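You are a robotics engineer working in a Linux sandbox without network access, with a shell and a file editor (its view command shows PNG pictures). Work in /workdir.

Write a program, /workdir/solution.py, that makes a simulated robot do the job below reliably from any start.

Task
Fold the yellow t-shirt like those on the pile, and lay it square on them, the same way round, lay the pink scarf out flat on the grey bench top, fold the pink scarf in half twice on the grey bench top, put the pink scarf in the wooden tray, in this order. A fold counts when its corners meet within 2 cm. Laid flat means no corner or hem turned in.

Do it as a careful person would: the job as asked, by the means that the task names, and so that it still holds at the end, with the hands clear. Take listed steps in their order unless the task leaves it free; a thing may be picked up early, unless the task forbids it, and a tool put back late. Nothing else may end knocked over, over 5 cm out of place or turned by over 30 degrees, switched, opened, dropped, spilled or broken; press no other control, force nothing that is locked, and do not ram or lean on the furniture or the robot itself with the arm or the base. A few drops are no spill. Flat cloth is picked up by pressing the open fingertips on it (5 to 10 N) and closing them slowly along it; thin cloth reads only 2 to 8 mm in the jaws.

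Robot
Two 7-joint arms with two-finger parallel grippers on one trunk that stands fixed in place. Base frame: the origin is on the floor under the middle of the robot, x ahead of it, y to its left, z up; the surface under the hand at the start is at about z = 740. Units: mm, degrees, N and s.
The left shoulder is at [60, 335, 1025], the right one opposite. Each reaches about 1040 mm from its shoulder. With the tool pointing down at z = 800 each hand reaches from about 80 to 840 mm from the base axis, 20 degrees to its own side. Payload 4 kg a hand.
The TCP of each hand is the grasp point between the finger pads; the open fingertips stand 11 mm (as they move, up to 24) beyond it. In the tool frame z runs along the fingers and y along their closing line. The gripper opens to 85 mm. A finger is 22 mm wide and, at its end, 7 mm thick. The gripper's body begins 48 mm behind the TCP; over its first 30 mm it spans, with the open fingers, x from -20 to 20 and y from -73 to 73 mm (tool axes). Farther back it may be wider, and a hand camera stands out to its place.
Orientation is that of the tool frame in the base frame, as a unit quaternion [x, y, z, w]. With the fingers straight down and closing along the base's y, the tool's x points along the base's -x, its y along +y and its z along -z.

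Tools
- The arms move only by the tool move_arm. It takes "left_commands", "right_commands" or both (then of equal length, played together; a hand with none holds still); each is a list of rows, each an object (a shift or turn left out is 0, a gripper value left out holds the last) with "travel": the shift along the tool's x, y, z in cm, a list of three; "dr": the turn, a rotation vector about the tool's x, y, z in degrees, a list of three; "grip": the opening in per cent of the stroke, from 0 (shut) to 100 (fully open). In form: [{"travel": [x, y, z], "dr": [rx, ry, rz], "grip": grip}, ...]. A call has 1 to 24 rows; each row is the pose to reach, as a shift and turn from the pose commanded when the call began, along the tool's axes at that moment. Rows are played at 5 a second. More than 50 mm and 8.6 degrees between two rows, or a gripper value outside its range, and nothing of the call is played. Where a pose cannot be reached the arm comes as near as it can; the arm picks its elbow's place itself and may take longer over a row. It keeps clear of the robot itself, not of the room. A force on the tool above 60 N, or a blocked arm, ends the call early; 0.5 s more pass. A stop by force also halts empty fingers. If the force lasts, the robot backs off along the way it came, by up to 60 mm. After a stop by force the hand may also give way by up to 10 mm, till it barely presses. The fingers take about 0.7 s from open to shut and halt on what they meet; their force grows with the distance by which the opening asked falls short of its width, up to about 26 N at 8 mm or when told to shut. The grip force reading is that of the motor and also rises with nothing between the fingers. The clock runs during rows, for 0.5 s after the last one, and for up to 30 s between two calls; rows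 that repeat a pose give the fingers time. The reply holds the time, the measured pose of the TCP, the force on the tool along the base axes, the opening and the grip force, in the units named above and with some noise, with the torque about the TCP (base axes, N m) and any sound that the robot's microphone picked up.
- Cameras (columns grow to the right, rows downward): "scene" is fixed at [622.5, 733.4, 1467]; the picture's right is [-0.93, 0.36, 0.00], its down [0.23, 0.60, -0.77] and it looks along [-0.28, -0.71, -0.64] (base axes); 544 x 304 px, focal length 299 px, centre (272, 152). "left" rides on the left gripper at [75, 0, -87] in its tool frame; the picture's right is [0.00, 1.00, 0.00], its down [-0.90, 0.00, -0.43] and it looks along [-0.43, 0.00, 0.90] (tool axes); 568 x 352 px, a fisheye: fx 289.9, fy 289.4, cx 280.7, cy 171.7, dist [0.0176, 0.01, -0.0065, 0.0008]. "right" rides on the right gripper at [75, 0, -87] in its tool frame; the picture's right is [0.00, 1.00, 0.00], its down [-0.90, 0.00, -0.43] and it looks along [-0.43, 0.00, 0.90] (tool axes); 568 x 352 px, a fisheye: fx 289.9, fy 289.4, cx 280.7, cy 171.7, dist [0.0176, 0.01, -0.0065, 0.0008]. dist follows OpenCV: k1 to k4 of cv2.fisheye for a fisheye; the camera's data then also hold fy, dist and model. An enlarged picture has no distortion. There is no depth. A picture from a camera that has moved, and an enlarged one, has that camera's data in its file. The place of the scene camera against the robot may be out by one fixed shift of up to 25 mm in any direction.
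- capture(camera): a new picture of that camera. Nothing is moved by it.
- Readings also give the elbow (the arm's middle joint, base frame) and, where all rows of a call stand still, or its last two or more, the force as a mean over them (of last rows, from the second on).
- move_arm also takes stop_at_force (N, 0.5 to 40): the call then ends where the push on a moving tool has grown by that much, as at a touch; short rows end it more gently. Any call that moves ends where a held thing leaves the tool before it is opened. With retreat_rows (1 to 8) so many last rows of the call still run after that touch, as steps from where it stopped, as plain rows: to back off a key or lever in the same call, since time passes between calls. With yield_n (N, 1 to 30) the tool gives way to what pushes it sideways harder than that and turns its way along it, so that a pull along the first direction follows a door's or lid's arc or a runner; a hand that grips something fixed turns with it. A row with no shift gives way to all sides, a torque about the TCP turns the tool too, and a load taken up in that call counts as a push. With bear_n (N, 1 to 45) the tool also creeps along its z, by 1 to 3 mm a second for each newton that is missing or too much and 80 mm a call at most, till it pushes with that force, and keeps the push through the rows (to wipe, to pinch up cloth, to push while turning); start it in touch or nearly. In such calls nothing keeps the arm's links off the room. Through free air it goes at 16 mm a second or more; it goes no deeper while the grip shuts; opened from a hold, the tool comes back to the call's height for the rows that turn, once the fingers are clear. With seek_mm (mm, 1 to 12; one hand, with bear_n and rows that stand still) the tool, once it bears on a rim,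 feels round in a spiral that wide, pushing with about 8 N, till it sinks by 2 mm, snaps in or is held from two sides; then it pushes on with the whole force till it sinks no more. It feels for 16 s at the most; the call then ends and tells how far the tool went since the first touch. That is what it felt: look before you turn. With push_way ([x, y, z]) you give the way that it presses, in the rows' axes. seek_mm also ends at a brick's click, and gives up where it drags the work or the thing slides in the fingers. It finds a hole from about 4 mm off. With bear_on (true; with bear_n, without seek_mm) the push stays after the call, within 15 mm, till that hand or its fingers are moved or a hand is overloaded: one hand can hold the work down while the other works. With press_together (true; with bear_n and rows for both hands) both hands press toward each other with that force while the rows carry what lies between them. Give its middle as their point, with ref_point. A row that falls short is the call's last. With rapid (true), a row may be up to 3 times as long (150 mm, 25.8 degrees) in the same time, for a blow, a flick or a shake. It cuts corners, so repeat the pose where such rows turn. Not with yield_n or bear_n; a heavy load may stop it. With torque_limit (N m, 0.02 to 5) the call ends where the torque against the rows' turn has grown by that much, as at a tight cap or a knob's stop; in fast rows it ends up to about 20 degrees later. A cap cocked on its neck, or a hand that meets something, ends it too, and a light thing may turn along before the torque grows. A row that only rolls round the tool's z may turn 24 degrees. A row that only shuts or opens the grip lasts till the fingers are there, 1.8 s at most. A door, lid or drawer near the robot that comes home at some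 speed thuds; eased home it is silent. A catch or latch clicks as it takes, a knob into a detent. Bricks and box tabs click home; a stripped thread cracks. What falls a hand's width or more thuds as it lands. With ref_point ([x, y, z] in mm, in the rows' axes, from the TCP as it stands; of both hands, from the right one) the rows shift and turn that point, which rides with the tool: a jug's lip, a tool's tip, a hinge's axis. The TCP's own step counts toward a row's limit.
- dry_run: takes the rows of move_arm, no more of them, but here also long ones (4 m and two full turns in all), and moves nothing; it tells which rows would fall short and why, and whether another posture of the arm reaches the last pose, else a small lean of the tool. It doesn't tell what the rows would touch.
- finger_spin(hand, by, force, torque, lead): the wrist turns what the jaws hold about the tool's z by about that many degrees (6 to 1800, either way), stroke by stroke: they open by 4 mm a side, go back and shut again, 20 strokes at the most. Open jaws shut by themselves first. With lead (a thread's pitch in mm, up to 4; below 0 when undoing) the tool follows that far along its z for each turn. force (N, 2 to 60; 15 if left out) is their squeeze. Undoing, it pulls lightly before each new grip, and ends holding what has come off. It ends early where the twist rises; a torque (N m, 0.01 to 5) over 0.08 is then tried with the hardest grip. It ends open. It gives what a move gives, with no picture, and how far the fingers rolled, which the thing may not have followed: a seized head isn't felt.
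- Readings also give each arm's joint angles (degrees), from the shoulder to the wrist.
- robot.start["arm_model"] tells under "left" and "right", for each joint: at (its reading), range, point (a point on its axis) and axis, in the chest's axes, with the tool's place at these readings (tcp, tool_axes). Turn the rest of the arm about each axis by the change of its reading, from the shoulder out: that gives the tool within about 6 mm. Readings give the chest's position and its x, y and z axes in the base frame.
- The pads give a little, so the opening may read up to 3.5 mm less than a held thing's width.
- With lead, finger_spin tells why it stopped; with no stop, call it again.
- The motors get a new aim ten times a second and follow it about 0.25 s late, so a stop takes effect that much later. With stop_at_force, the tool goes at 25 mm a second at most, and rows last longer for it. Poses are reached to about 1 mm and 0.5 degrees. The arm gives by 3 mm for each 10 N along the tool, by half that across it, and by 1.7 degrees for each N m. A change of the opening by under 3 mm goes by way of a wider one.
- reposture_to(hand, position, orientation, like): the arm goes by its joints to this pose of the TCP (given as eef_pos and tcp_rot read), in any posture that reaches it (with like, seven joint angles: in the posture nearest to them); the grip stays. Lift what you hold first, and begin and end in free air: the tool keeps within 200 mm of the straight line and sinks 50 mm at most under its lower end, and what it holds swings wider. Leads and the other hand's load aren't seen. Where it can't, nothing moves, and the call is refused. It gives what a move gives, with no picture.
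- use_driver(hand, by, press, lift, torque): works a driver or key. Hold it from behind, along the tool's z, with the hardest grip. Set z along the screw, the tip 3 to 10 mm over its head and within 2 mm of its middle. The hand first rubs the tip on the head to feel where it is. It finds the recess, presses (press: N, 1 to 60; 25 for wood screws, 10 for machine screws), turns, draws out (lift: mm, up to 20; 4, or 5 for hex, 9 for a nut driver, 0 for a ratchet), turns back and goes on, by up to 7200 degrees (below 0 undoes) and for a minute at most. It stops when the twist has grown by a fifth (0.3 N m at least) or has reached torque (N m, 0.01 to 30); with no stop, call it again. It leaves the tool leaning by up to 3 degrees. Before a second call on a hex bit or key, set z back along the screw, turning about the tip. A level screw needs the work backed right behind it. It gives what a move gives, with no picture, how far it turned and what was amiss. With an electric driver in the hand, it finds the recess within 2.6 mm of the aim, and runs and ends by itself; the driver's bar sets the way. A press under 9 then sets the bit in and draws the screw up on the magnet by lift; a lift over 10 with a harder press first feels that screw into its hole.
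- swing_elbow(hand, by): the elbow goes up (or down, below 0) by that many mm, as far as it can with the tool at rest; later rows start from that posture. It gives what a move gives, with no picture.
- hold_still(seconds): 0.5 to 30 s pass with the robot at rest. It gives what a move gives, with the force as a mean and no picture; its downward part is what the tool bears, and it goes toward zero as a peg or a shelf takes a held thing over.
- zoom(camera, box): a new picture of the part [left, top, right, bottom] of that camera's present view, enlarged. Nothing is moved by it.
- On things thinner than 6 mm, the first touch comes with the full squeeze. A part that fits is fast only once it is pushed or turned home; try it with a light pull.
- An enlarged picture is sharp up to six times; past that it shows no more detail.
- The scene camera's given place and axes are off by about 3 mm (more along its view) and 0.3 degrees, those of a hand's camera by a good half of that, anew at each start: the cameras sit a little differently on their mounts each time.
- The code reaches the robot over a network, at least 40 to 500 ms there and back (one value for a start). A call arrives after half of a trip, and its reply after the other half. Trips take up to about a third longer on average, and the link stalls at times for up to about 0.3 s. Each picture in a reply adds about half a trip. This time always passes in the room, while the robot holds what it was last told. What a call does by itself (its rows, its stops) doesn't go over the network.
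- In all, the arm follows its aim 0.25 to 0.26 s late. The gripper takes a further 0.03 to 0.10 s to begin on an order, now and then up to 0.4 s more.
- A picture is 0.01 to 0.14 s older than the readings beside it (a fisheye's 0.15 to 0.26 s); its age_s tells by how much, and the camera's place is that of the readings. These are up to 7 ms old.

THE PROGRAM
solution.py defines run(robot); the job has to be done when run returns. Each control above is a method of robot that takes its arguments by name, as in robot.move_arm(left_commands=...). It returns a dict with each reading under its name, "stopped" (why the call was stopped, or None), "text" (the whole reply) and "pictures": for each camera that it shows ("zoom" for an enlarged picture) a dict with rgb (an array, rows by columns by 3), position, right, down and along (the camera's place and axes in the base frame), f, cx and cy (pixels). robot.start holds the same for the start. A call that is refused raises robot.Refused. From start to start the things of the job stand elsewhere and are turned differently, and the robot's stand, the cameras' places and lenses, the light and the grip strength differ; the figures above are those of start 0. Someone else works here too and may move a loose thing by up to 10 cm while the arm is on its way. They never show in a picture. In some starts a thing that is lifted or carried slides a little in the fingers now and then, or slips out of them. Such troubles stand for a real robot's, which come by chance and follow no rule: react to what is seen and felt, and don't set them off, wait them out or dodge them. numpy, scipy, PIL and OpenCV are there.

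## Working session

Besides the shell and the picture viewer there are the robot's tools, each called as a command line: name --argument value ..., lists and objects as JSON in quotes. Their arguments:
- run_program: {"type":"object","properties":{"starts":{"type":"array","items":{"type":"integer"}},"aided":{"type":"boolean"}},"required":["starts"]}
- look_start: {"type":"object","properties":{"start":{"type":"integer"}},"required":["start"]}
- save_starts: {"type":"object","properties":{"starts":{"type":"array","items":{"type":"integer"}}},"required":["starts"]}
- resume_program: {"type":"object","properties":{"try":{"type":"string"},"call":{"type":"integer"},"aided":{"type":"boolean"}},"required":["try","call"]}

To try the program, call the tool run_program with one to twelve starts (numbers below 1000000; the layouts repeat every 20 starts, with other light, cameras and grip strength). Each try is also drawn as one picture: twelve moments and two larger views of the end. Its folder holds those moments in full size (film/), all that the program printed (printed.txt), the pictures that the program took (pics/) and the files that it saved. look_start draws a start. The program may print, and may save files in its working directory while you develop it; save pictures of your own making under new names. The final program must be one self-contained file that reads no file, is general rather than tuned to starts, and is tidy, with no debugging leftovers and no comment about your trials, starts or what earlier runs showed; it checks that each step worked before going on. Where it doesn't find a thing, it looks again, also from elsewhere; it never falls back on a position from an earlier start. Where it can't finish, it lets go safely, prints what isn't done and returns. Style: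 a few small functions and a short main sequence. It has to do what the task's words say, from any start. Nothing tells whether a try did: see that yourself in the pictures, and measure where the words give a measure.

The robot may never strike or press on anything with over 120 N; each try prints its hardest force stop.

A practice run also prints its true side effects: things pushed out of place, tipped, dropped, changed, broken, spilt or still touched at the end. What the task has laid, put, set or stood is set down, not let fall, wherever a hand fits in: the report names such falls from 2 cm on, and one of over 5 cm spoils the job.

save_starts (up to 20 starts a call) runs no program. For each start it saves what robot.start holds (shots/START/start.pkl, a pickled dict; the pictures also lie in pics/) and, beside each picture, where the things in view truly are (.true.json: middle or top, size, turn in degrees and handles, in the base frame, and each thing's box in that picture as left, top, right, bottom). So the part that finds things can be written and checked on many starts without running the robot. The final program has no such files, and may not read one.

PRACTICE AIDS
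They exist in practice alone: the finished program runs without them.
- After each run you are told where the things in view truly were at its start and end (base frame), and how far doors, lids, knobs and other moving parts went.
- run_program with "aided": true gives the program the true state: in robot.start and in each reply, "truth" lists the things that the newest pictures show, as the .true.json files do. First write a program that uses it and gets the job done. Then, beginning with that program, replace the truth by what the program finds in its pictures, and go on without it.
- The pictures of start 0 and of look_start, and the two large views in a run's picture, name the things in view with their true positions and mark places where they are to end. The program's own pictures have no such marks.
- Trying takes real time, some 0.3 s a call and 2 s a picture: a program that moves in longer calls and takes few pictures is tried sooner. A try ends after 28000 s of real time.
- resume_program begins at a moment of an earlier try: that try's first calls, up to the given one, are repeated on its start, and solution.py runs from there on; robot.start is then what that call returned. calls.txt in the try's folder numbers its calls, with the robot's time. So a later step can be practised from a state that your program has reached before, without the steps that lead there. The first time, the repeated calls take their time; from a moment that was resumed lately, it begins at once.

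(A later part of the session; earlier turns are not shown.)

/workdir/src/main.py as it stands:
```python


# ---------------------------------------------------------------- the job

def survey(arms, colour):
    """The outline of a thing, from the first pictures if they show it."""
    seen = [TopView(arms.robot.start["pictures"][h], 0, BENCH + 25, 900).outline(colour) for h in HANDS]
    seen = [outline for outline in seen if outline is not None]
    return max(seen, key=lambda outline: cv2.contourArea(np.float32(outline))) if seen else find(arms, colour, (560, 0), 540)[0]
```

View /workdir/v/a.png

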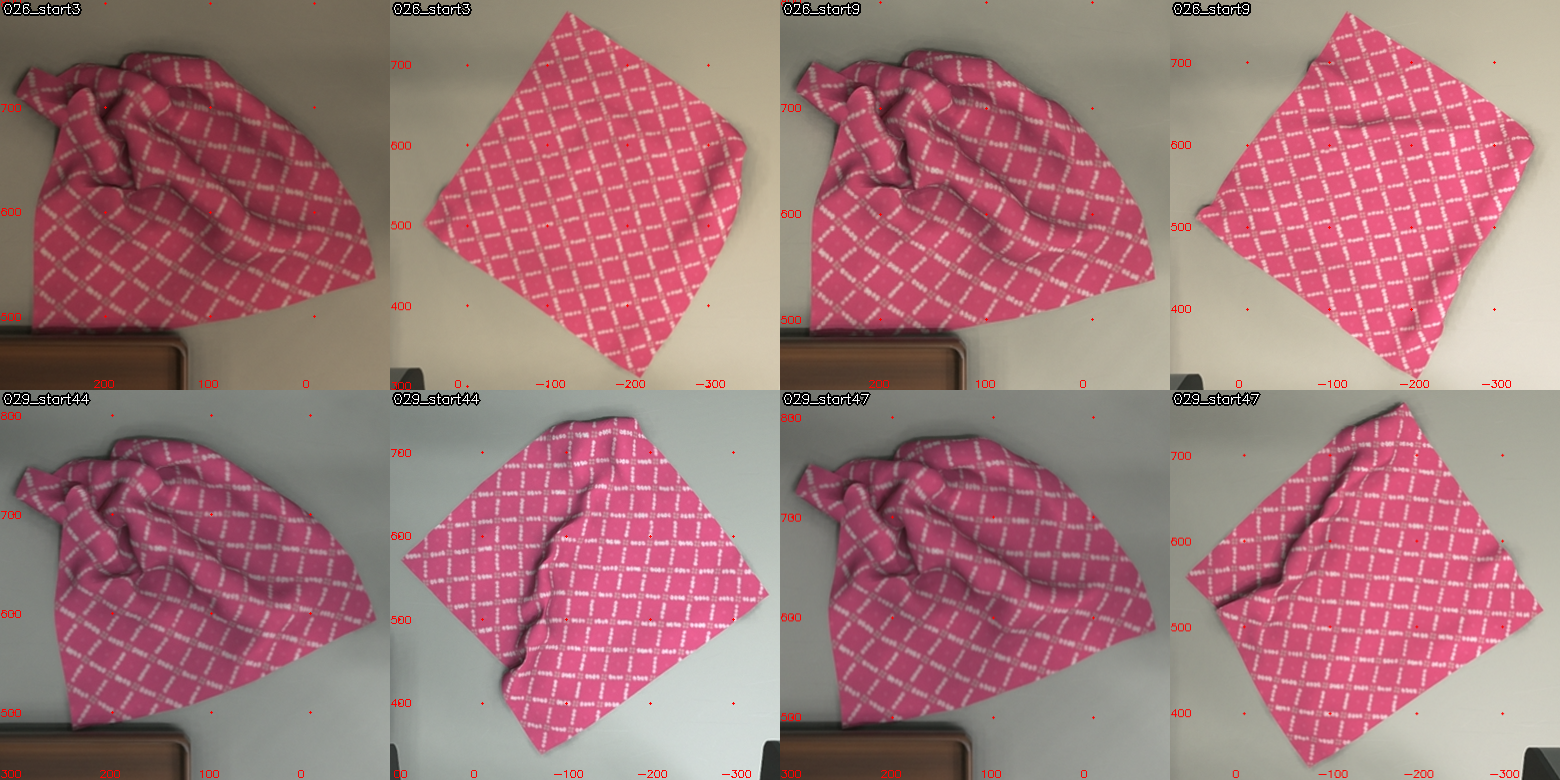

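```bash
cd /workdir && ls src old/src && cat b.sh g.sh
```

```text
old/src:
base.py
cam.py
close.py
dev.py
e1.py
e10.py
e11.py
e12.py
e13.py
e14.py
e15.py
e16.py
e17.py
e18.py
e19.py
e2.py
e20.py
e21.py
e22.py
e3.py
e4.py
e5.py
e6.py
e7.py
e8.py
e9.py
fake.py
h.py
kin.py
lib.py
m.py
mont.py
pics.py
sides.py
stack.py
tools.py
v.py
view.py

src:
base.py
cam.py
close.py
dev.py
devs.py
e1.py
e10.py
e11.py
e12.py
e13.py
e14.py
e15.py
e16.py
e17.py
e18.py
e19.py
e2.py
e20.py
e21.py
e22.py
e23.py
e24.py
e3.py
e4.py
e5.py
e6.py
e7.py
e8.py
e9.py
fake.py
h.py
kin.py
lib.py
m.py
main.py
mont.py
pics.py
scarf.py
shirt.py
sides.py
stack.py
tools.py
v.py
view.py
#!/bin/bash
cd /workdir; cat src/m.py src/v.py src/h.py src/shirt.py src/scarf.py src/main.py ${1:+src/dev.py} "${@/#/src/}" > solution.py; python3 -m pyflakes solution.py 2>/dev/null | grep -v "imported but\|redefinition"; python3 -c "import ast;ast.parse(open('solution.py').read())"
#!/bin/bash
# g.sh RUN regex [width]
for d in $(ls -d /workdir/runs/$1_start* | sort -V); do echo -n "${d##*start}: "; grep -h -E "$2" $d/log.txt | cut -c1-${3:-130} | tr '\n' ';'; echo; done
```

```bash
cd /workdir && cat src/m.py src/v.py
```

```text
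import itertools
from collections import namedtuple

import cv2
import numpy as np
from scipy.ndimage import maximum_filter1d
from scipy.spatial import cKDTree
from scipy.spatial.transform import Rotation as Rot

HANDS = ("left", "right")
SIDE = {"left": 1, "right": -1}
SHOULDER = {"left": np.array([60.0, 335.0, 1025.0]), "right": np.array([60.0, -335.0, 1025.0])}
UPPER_ARM, FOREARM, HAND, FINGERTIP = 421.0, 314.0, 334.0, 24.0
BENCH = 740.0
DOWN = Rot.from_quat([1, 0, 0, 0])
norm = np.linalg.norm


# ---------------------------------------------------------------- geometry

def vec(*parts):
    return np.hstack(parts).astype(float)


def unit(v):
    return np.asarray(v, float) / (norm(v) + 1e-9)


def left_of(v):
    return vec(-v[1], v[0])


def bearing(v):
    return np.degrees(np.arctan2(v[1], v[0]))


def heading(degrees):
    return vec(np.cos(np.radians(degrees)), np.sin(np.radians(degrees)))


def wrap(angle, period=360):
    return (angle + period / 2) % period - period / 2


# ---------------------------------------------------------------- moving

def attitude(pose):
    """A pose is x, y, z of the shut fingertips, yaw, the fingers' lean toward x and y, and the opening."""
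    return Rot.from_rotvec([pose[5], -pose[4], 0], degrees=True) * Rot.from_euler("z", pose[3], degrees=True) * DOWN


def tcp(pose):
    return pose[:3] - attitude(pose).apply([0, 0, FINGERTIP])


def shortening(gap):
    """How far the fingertips draw back as they open."""
    return 13 * (max(gap - 14, 0) / 71) ** 2.15


def lowest_at(pose, z):
    """The pose, raised or lowered so that the lowest corner of the fingers is at height z."""
    wide = pose[6] / 2 + 7
    corners = attitude(pose).apply([[x, y, -shortening(pose[6])] for x in (-11, 11) for y in (-wide, wide)])
    return vec(pose[:2], z - corners[:, 2].min(), pose[3:])


def within_reach(hand, pose):
    """The pose, with the fingers leaning as far as the arm needs to get there."""
    pose = pose.copy()
    out = unit((pose[:3] - SHOULDER[hand])[:2])
    for _ in range(85):
        along = attitude(pose).apply([0, 0, 1])
        wrist = pose[:3] - HAND * along - SHOULDER[hand]
        d = norm(wrist)
        if d < 262:
            pose[4:6] -= out
            continue
        if norm((wrist + SHOULDER[hand])[:2]) < 268:
            pose[4:6] -= unit(pose[:2])
            continue
        if d < UPPER_ARM + FOREARM - 18:
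            slope = np.arcsin(wrist[2] / d) - np.arccos(np.clip((d * d + FOREARM**2 - UPPER_ARM**2) / (2 * d * FOREARM), -1, 1))
            if along @ vec(np.cos(slope) * unit(wrist[:2]), np.sin(slope)) > np.cos(np.radians(108)):
                break
        pose[4:6] += out
    return pose


class Arms:
    """Moves the hands through poses given in the base frame."""

    def __init__(self, robot):
        self.robot, self.last = robot, dict(robot.start)
        self.pose = {h: self.measured(h, -100 * SIDE[h] * np.sign(self.last[h + "_joint angles"][6])) for h in HANDS}

    def measured(self, hand, yaw_near):
        turn = Rot.from_quat(self.last[hand + "_tcp_rot"])
        along = turn.apply([0, 0, 1])
        lean = unit(along[:2]) * np.degrees(np.arccos(np.clip(-along[2], -1, 1)))
        yaw = bearing((Rot.from_rotvec([-lean[1], lean[0], 0], degrees=True) * turn).apply([1, 0, 0]))
        return vec(self.last[hand + "_eef_pos"] + FINGERTIP * along, yaw_near + wrap(yaw - yaw_near), lean, self.last[hand + "_width"])

    def at(self, hand, xy=None, z=None, yaw=None, lean=None, gap=None):
        pose = self.pose[hand].copy()
        for part, value in ((slice(0, 2), xy), (2, z), (3, yaw), (slice(4, 6), lean), (6, gap)):
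            if value is not None:
                pose[part] = value
        return pose

    def rows(self, hand, poses):
        start, back = tcp(self.pose[hand]), attitude(self.pose[hand]).inv()
        return [{"travel": (back.apply(tcp(p) - start) / 10).tolist(), "dr": (back * attitude(p)).as_rotvec(degrees=True).tolist(),
                 "grip": float(np.clip(p[6] / 0.85, 0, 100))} for p in poses]

    def plan(self, goals, step, turn):
        """The goals, cut into steps that are short enough for a row each."""
        path = {h: [self.pose[h]] for goal in goals for h in goal}
        for goal in goals:
            ends = {h: within_reach(h, goal[h]) if h in goal else path[h][-1] for h in path}
            fewest = max(int(max(norm((ends[h] - path[h][-1])[:3]) / step, norm((ends[h] - path[h][-1])[3:6]) / turn)) for h in path) + 1
            for n in range(fewest, fewest + 40):
                legs = {h: [within_reach(h, vec(p[:6], ends[h][6])) for p in np.linspace(path[h][-1], ends[h], n + 1)[1:]] for h in path}
                if all(np.degrees((attitude(a).inv() * attitude(b)).magnitude()) <= turn for h in path for a, b in zip(path[h][-1:] + legs[h], legs[h])):
                    break
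            else:
                legs = {h: list(np.linspace(path[h][-1], ends[h], 2 * fewest + 1)[1:]) for h in path}
            for h in path:
                path[h] += legs[h]
        return [dict(zip(path, poses)) for poses in zip(*path.values())][1:]

    def elbow_inward(self, hand):
        wrist = self.pose[hand][:3] - attitude(self.pose[hand]).apply([0, 0, HAND]) - SHOULDER[hand]
        return -SIDE[hand] * (self.last[hand + "_elbow"] - SHOULDER[hand])[:2] @ left_of(unit(wrist[:2]))

    def raise_elbows(self, beyond=80):
        for hand in HANDS:
            if self.elbow_inward(hand) > beyond:
                self.last.update(self.robot.swing_elbow(hand=hand, by=float(self.elbow_inward(hand) ** 2 / 520)))

    def move(self, *goals, step=45.0, hitches=2, **options):
        """Goes through the goals, each a pose by hand, passing over a few steps that fall short. Tells whether it got to the end."""
        rapid = step > 46
        steps = self.plan(goals, step, 25 if rapid else 8.4)
        for first in range(0, len(steps), 24):
            part = steps[first:first + 24]
            commands = {h + "_commands": self.rows(h, [poses[h] for poses in part]) for h in part[0]}
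            self.last.update(self.robot.move_arm(**commands, **options, **({"rapid": True} if rapid else {})))
            if self.last["stopped"] or "out of reach" in self.last["text"]:
                break
            self.pose.update(part[-1])
        else:
            return True
        self.pose.update({h: vec(self.measured(h, pose[3])[:6], part[-1][h][6]) for h, pose in part[len(part) // 2].items()})
        if self.last["stopped"] or not hitches:
            return False
        self.raise_elbows(60)
        reached = first + np.argmin([sum(norm((pose - self.pose[h])[:6]) for h, pose in poses.items()) for poses in part])
        return self.move(*(steps[reached + 2:] or steps[-1:]), step=step, hitches=hitches - 1, **options)


# ---------------------------------------------------------------- seeing

HUES = {"yellow": (41, 10, 0.53), "pink": (335, 22, 0.22), "teal": (183, 22, 0.4), "brown": (16, 14, 0.25)}
BENCH_X = (195, 985)
Corner = namedtuple("Corner", "xy out bend")


def project(camera, points):
    d = np.asarray(points, float) - camera["position"]
    x, y, z = d @ camera["right"], d @ camera["down"], d @ camera["along"]
    if camera.get("model") == "fisheye":
        r = np.hypot(x, y) + 1e-9
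        angle = np.arctan2(r, z)
        scale = angle * np.polyval([*camera["dist"][::-1], 1], angle**2) / r
    else:
        scale = 1 / np.maximum(z, 1e-3)
    return np.stack([camera["cx"] + camera["f"] * x * scale, camera["cy"] + camera.get("fy", camera["f"]) * y * scale], -1)


def disc(radius):
    return cv2.getStructuringElement(cv2.MORPH_ELLIPSE, (2 * radius + 1,) * 2)


class TopView:
    """A picture redrawn from above on a level plane, 1 mm to the pixel; columns run along x and rows along y."""

    def __init__(self, camera, y, z=BENCH + 3, span=420):
        self.origin = vec(BENCH_X[0], round(y) - span)
        ys, xs = np.mgrid[:2 * span, :BENCH_X[1] - BENCH_X[0]]
        where = project(camera, np.dstack([xs + self.origin[0], ys + self.origin[1], np.full(xs.shape, z)])).astype(np.float32)
        rgb = cv2.remap(np.asarray(camera["rgb"], np.float32), where, None, cv2.INTER_LINEAR)
        self.seen = rgb.max(2) > 0
        pale = rgb[(rgb.min(2) > 0.62 * rgb.max(2)) & (rgb.min(2) > 55)]
        self.rgb = rgb / (np.median(pale, 0) if len(pale) else np.float32(128))
        self.hue, self.saturation, self.value = cv2.split(cv2.cvtColor(cv2.GaussianBlur(self.rgb, (0, 0), 1), cv2.COLOR_RGB2HSV))

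    def coloured(self, colour):
        hue, spread, saturation = HUES[colour]
        return ((abs(wrap(self.hue - hue)) < spread) & (self.saturation > saturation) & (self.value > 0.2)).astype(np.uint8)

    def outline(self, colour):
        """The outline of the largest patch of that colour, in the base frame; None if there is none."""
        mask = cv2.morphologyEx(cv2.morphologyEx(self.coloured(colour), cv2.MORPH_CLOSE, disc(3)), cv2.MORPH_OPEN, disc(2))
        patch = max(cv2.findContours(mask, cv2.RETR_EXTERNAL, cv2.CHAIN_APPROX_NONE)[0], key=cv2.contourArea, default=None)
        return None if patch is None or cv2.contourArea(patch) < 5000 else evenly(cv2.approxPolyDP(patch, 1, True)[:, 0] + self.origin)

    def shows_all(self, outline):
        inner = cv2.erode(np.uint8(self.seen), disc(5), borderValue=0)
        return inner[tuple(np.int32(outline - self.origin).T[::-1])].all()

    def white_within(self, outline):
        """The area of white print inside an outline."""
        inner = cv2.erode(cv2.fillPoly(np.zeros(self.seen.shape, np.uint8), [np.int32(outline - self.origin)], 1), disc(8))
        return np.count_nonzero(inner & (self.saturation < 0.65 * np.median(self.saturation[inner > 0])))


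def rectangle(outline, near=0.0):
    """Middle, bearing (the side nearest to the given one) and size of the tightest rectangle round an outline."""
    middle, _, angle = cv2.minAreaRect(np.float32(outline))
    angle = near + wrap(angle - near, 90)
    return vec(middle), angle, vec(np.ptp(outline @ heading(angle)), np.ptp(outline @ heading(angle + 90)))


def folded_shirt(outline):
    """The rectangle round a folded shirt, with its bearing toward the neck: the end that fills it least."""
    middle, angle, size = rectangle(outline)
    angle += 90 * (size[1] > size[0])
    end = np.linspace([max(size), -0.8 * min(size)], [max(size), 0.8 * min(size)], 30) / 2
    return rectangle(outline, max(wrap(angle), wrap(angle + 180), key=lambda way: misses(outline, placed(end, middle, way)).mean()))


def misses(outline, points):
    return cKDTree(outline).query(points)[0]


def evenly(polygon):
    """Points every 3 mm along a polygon, anticlockwise."""
    ring = np.vstack([polygon, polygon[:1]])[::1 if cv2.contourArea(np.float32(polygon), True) > 0 else -1]
    run = vec(0, np.cumsum(norm(np.diff(ring, axis=0), axis=1)))
    return np.stack([np.interp(np.arange(0, run[-1], 3), run, axis) for axis in ring.T], 1)


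def chords(outline, back, ahead):
    d = np.roll(outline, -ahead, 0) - np.roll(outline, back, 0)
    return d / (norm(d, axis=1, keepdims=True) + 1e-9)


def corners(outline, least=40, legs=10):
    """Place, outward bearing and bend of each outer corner of an outline, the sharpest first."""
    before, after = bearing(chords(outline, legs, 0).T), bearing(chords(outline, 0, legs).T)
    bend = wrap(after - before)
    peaks = np.flatnonzero((bend == maximum_filter1d(bend, 2 * legs + 1, mode="wrap")) & (bend > least))
    found = []
    for i in peaks[np.argsort(-bend[peaks])]:
        out, near = before[i] + bend[i] / 2 - 90, np.roll(outline, legs // 2 - i, 0)[:legs + 1]
        found.append(Corner(near[np.argmax(near @ heading(out))], wrap(out), bend[i]))
    return found


def placed(points, origin, angle):
    return np.asarray(points, float) @ np.array([heading(angle), heading(angle + 90)]) + origin


def fit(polygon, outline):
    """Lays a polygon along as much of an outline as it can: the share of it that matches, its origin and its bearing."""
    shape, tangents = evenly(polygon), chords(outline, 2, 2)
    tree = cKDTree(np.hstack([outline, 14 * tangents]))
    best = (0, outline.mean(0), 0)
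    for seen, own in itertools.product(corners(outline)[:9], corners(shape, 70)):
        angle = seen.out - own.out
        origin = seen.xy - placed(own.xy, 0, angle)
        for slack in (45, 35, 25, 18, 14, 12, 12):
            points = placed(shape[::3], origin, angle)
            distance, i = tree.query(np.hstack([points, 14 * chords(points, 1, 1)]))
            weight, (tx, ty) = np.exp(-(distance / slack) ** 2), tangents[i].T
            rows = np.stack([-ty, tx, ((points - origin) * tangents[i]).sum(1) / 200], 1)
            errors = ((outline[i] - points) * rows[:, :2]).sum(1)
            change = np.linalg.solve(rows.T * weight @ rows + 0.3 * np.eye(3), rows.T * weight @ errors)
            origin, angle = origin + change[:2], angle + np.degrees(change[2] / 200)
        best = max(best, (weight.mean(), origin, wrap(angle)), key=lambda found: found[0])
    return best
```

```bash
cd /workdir && cat src/h.py src/shirt.py src/main.py
```

```text
# ---------------------------------------------------------------- handling cloth

FAST = 110.0


class Mishap(Exception):
    """A step did not work and has to be begun again."""


def check(good, otherwise):
    if not good:
        raise Mishap(otherwise)


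def other(hand):
    return HANDS[hand == "left"]


def holds(arms, hand):
    return arms.pose[hand][6] == 0 and arms.last[hand + "_width"] > 0.8


def look(arms, xy, height, hand=None, z=BENCH + 3):
    """Looks down on a place with one hand's camera; the other hand, if it is empty, moves out of the picture."""
    hand = hand or HANDS[int(xy[1] < 0)]
    goal, idle = {hand: arms.at(hand, (np.clip(xy[0] - 60, 400, 650), xy[1]), BENCH + height, 0, (15, 0), 85)}, other(hand)
    if not holds(arms, idle):
        goal[idle] = arms.at(idle, (450, SIDE[idle] * np.clip(SIDE[idle] * xy[1] + 420, 120, 480)), 1040, 0, 0, 85)
    arms.move({h: arms.at(h, z=max(arms.pose[h][2], BENCH + 130)) for h in goal}, goal, goal, step=FAST)
    return TopView(arms.robot.zoom(camera=hand, box=[130, 0, 430, 260])["pictures"]["zoom"], xy[1], z)


def find(arms, colour, xy, height, whole=True, **options):
    """The outline of the thing of that colour, and the view of it. Looks again from elsewhere till it shows whole."""
    elsewhere = [(560, 0), (560, -450), (560, 450)]
    while True:
        view = look(arms, xy, height, **options)
        outline = view.outline(colour)
        if whole and outline is not None and not view.shows_all(outline):
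            view = look(arms, outline.mean(0), min(height + 120, 560), **options)
            outline = view.outline(colour)
        if outline is not None:
            return outline, view
        check(elsewhere, f"nothing {colour} is to be seen")
        xy, height = elsewhere.pop(0), 540


def jaws(arms, hand, xy, closing, yaw_near=None, lean=0, gap=45):
    """The pose with the open fingers over a place, closing along the given bearing."""
    yaw_near = SIDE[hand] * 15 if yaw_near is None else yaw_near
    pose = arms.at(hand, xy, BENCH, yaw_near + wrap(closing - 90 - yaw_near, 180), lean, gap)
    level = heading(pose[3]) * np.sign(heading(pose[3]) @ (xy - SHOULDER[hand][:2]))
    for _ in range(35):
        if norm(within_reach(hand, pose) - pose) > 0:
            pose[4:6] += level
    return within_reach(hand, pose)


def press(arms, poses, floor, force):
    """Lowers the fingertips till they bear on what lies there with about that force."""
    arms.move(*({h: lowest_at(p, floor + z) for h, p in poses.items()} for z in (20, 10, 5, 2, 2 - force / 2)))
    for _ in range(4):
        lacking = {h: force - arms.last[h + "_force"][2] for h in poses}
        if max(map(abs, lacking.values())) < 3:
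            break
        arms.move({h: arms.at(h, z=arms.pose[h][2] - lacking[h] / 2.2) for h in poses})


def shut(arms, hands):
    """Shuts the jaws along the cloth; two hands come together by the length that they gather from between them."""
    between = heading(facing(arms) + 90)
    shift = {h: vec(-SIDE[h] * (len(hands) - 1) * 0.4 * arms.pose[h][6] * abs(heading(arms.pose[h][3] + 90) @ between) * between,
                    shortening(arms.pose[h][6])) for h in hands}
    arms.move(*({h: vec(arms.pose[h][:3] + min(part, 1) * shift[h] + [0, 0, part], arms.pose[h][3:6], 0) for h in hands}
                for part in np.linspace(0.3, 2.1, 7)))


def pinch(arms, poses, inside, floor=BENCH, above=110):
    """Pinches the cloth up; a hand that comes up empty tries again nearer to a point inside."""
    empty = dict(poses)
    arms.move({h: lowest_at(p, floor + above) for h, p in poses.items()}, step=FAST)
    arms.raise_elbows()
    for _ in range(3):
        check(arms.move({h: lowest_at(empty[h], floor + 45) if h in empty else arms.at(h, z=floor + 12) for h in poses}), "the cloth is out of reach")
        press(arms, empty, floor, 7)
        shut(arms, empty)
        up = {h: arms.at(h, z=floor + 60) for h in poses}
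        if not arms.move(up, step=25):
            arms.move(up, step=25)
        empty = {h: vec(p[:2] + 7 * unit(inside - p[:2]), p[2:]) for h, p in {**poses, **empty}.items() if not holds(arms, h)}
        if not empty:
            return
    raise Mishap("the cloth cannot be pinched up")


def carry(arms, *goals, step=45.0):
    """Moves, and checks that the shut hands still hold the cloth."""
    arrived = arms.move(*goals, step=step)
    check(all(holds(arms, h) for h in HANDS if arms.pose[h][6] == 0), "the cloth slipped out of the fingers")
    check(arrived, "the arms could not carry the cloth all the way")


def let_go(arms, away, hands=HANDS, gap=30):
    """Opens the jaws a little while they draw off the cloth along a bearing."""
    arms.move(*({h: arms.at(h, arms.pose[h][:2] + off * heading(away), arms.pose[h][2] + up, gap=gap) for h in hands}
                for off, up in ((0.27 * gap, 3), (gap / 2, 6), (0.67 * gap, 12), (gap, 40), (gap, 80))))


def set_down(arms, place):
    """Lowers whatever the hands hold on to the free part of the bench and lets go of it."""
    holding = [h for h in HANDS if holds(arms, h)]
    for hand in set(HANDS) - set(holding):
        arms.move({hand: arms.at(hand, gap=60)}, {hand: arms.at(hand, z=max(arms.pose[hand][2], 1000), gap=60)},
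                  {hand: arms.at(hand, (450, place[1] + SIDE[hand] * 400), 1040, 0, 0, 60)})
    if holding:
        arms.move({h: arms.at(h, z=BENCH + 400) for h in holding})
        for ahead, height in ((-80, 480), (120, 15)):
            arms.move(abreast(arms, place, 0, ahead, height) if len(holding) == 2 else
                      {h: arms.at(h, place + [ahead, 0], BENCH + height, 0, 0) for h in holding})
        let_go(arms, 0, holding, 60)


def natural(xy):
    """The bearing that two hands side by side face most easily at a place."""
    return np.mean([bearing(xy - SHOULDER[h][:2]) for h in HANDS])


def span(arms):
    return norm((arms.pose["left"] - arms.pose["right"])[:2])


def facing(arms):
    return wrap(bearing(arms.pose["left"] - arms.pose["right"]) - 90)


def abreast(arms, origin, face, ahead, height, width=None, lean=0):
    """Both hands side by side, facing and leaning along a bearing, so far ahead of a point and so high above the bench."""
    half, turn = (width or span(arms)) / 2 * heading(face + 90), wrap(face - facing(arms))
    return {h: arms.at(h, origin + ahead * heading(face) + SIDE[h] * half, BENCH + height, arms.pose[h][3] + turn, lean * heading(face))
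            for h in HANDS}


def raised(arms, height, width=None):
    return abreast(arms, (arms.pose["left"] + arms.pose["right"])[:2] / 2, facing(arms), 0, height, width)


def stretch(arms, most):
    """Draws the hands apart till the cloth between them is taut, and gives their distance."""
    arms.move(raised(arms, arms.pose["left"][2] - BENCH, most), step=8, stop_at_force=1.5)
    return span(arms)


# ---------------------------------------------------------------- the t-shirt

HALF_SHIRT = np.array([[0, 158], [255, 158], [252, 197], [328, 245], [396, 135], [438, 52], [420, 20]], float)
SHIRT = np.vstack([HALF_SHIRT, HALF_SHIRT[::-1] * [1, -1]])
HEMS, CUFFS = SHIRT[[0, -1]], SHIRT[[3, -4]]
BODY = np.array([(x, y) for x, y in evenly(SHIRT) if abs(y) < 130 or 30 < x < 230])
PILE_TOP = 781.0


def jaws_at_tip(arms, hand, tip, depth):
    return jaws(arms, hand, tip.xy - depth * heading(tip.out), tip.out)


def tips_at(outline, points):
    """The corners of an outline that lie at two points, the left one first; None unless both show, side by side."""
    tips = [min(corners(outline), key=lambda tip: norm(tip.xy - point)) for point in points]
    if max(norm(tip.xy - point) for tip, point in zip(tips, points)) < 36 and abs(unit(tips[0].xy - tips[1].xy)[1]) > 0.25:
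        return sorted(tips, key=lambda tip: -tip.xy[1])


def drape(arms, place, way, height, width, most):
    """Stretches the shirt between the hands and draws it out over the bench, away from the robot (way 1) or toward it (-1)."""
    start = abreast(arms, place, 0, 0, height, width)
    carry(arms, raised(arms, 170), {h: vec(p[:3], np.clip(p[3], -60, 60), p[4:]) for h, p in start.items()})
    width = stretch(arms, most) - 6
    path = ((-160, height), (-160, height - 60), (90, 115), (235, 45), (260, 6)) if way > 0 else ((280, height), (260, height - 60), (0, 120), (-195, 40), (-220, 5))
    carry(arms, *(abreast(arms, place, 0, ahead, z, width) for ahead, z in path))
    let_go(arms, 90 - 90 * way, gap=45)


def unfurl(arms, place, outline, tip):
    """Draws the shirt out into a strip by one tip, takes its far end with the other hand and spreads it."""
    def right(x, y, height):
        return {"right": arms.at("right", place + [x, y], BENCH + height, 0, 0)}

    arms.move({"left": arms.at("left", (450, place[1] + 480), 1100, 0, 0)}, step=FAST)
    pinch(arms, {"right": jaws_at_tip(arms, "right", tip, 15)}, outline.mean(0), above=170)
    carry(arms, {"right": arms.at("right", z=BENCH + 330)}, right(30, 100, 520), right(30, -100, 240), right(60, -300, 80))
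    outline, _ = find(arms, "yellow", place + [30, 100], 380, hand="left", whole=False)
    end = max(corners(outline), key=lambda corner: norm(corner.xy - arms.pose["right"][:2]))
    pinch(arms, {"left": jaws_at_tip(arms, "left", end, 15)}, outline.mean(0))
    drape(arms, place, 1, 410, span(arms) - 20, 540)


def spread_shirt(arms, place, xy):
    """Lays the shirt flat, print up and neck away from the robot; gives the middle of its hem and its bearing."""
    height = 400
    for _ in range(9):
        outline, view = find(arms, "yellow", xy, height)
        share, origin, angle = fit(SHIRT, outline)
        flat = misses(outline, placed(BODY, origin, angle)).max() < 30 and abs(angle) < 30
        if flat and view.white_within(outline) > 600:
            return origin, angle
        hems, cuffs = (share > 0.38 and tips_at(outline, placed(pair, origin, angle)) for pair in (HEMS, CUFFS))
        if flat or not (hems or cuffs):
            unfurl(arms, place, outline, (hems or corners(outline))[0])
        else:
            pinch(arms, {h: jaws_at_tip(arms, h, tip, 20) for h, tip in zip(HANDS, hems or cuffs)}, outline.mean(0))
            drape(arms, place, *((-1, 465, 255, 330) if hems else (1, 400, 420, 520)))
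        xy, height = place, 540
    raise Mishap("the t-shirt does not lie flat")


def fold_sides(arms, place, origin, angle):
    """Hangs the shirt from one fold line and lays it down forth and back, so that both sides end underneath."""
    side = 1 if place[1] < 0 else -1
    line = placed([[15, 80 * side], [404, 80 * side]], origin, angle)
    pinch(arms, {h: jaws(arms, h, xy, angle + 90) for h, xy in zip(HANDS[::side], line)}, line.mean(0))
    width, centre, face = span(arms) + 3, place - [45, 0], 65 * side
    carry(arms, raised(arms, 120), abreast(arms, centre, face, 100, 335, width))
    arms.raise_elbows()
    path = ((-70, 158), (-208, 88), (-100, 107), (0, 72), (50, 30), (70, 6))
    carry(arms, *(abreast(arms, centre, face, ahead, z, width) for ahead, z in path), step=30)
    let_go(arms, face)


def over_pile(arms, pile, ahead, height, width):
    """Both hands over the pile, drawn toward the left shoulder where the left arm would not reach so far."""
    middle, neck, _ = pile
    poses = abreast(arms, middle, neck, ahead, height, width)
    poses["left"][4:6] = 25 * heading(neck - 90)
    out = poses["left"][:3] - SHOULDER["left"]
    return {h: vec(p[:2] - max(norm(out) - 1035, 0) * unit(out[:2]), p[2:]) for h, p in poses.items()}


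def lay_on_pile(arms, strip, pile):
    """Hangs the strip from its middle and lays it on the pile, the hem half under the neck half."""
    middle, neck, size = folded_shirt(strip)
    check(400 < size[0] < 480 and 150 < size[1] < 225, "the sides of the t-shirt are not folded in")
    along, across = placed(strip - middle, 0, -neck).T
    crease = size[0] / 2 - 230
    edges = across[abs(along - crease) < 20]
    left, right = placed([[crease, edges.max() - 27], [crease, edges.min() + 16]], middle, neck)
    pinch(arms, {"left": jaws(arms, "left", left, neck, neck - 90, 25 * heading(neck - 90)), "right": jaws(arms, "right", right, neck, neck - 90)}, middle, BENCH + 2)
    width = span(arms)
    carry(arms, {h: arms.at(h, z=BENCH + 270) for h in HANDS}, over_pile(arms, pile, 132, 290, width))
    path = [over_pile(arms, pile, ahead, z, width) for ahead, z in ((127, 228), (72, 213), (-58, 85), (-93, 55))]
    carry(arms, *path[:-1], {h: lowest_at(within_reach(h, p), PILE_TOP + 12) for h, p in path[-1].items()}, step=30)
    let_go(arms, pile[1] + 180)


# ---------------------------------------------------------------- the job

def survey(arms, colour):
    """The outline of a thing, from the first pictures if they show it."""
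    seen = [TopView(arms.robot.start["pictures"][h], 0, BENCH + 25, 900).outline(colour) for h in HANDS]
    seen = [outline for outline in seen if outline is not None]
    return max(seen, key=lambda outline: cv2.contourArea(np.float32(outline))) if seen else find(arms, colour, (560, 0), 540)[0]
```

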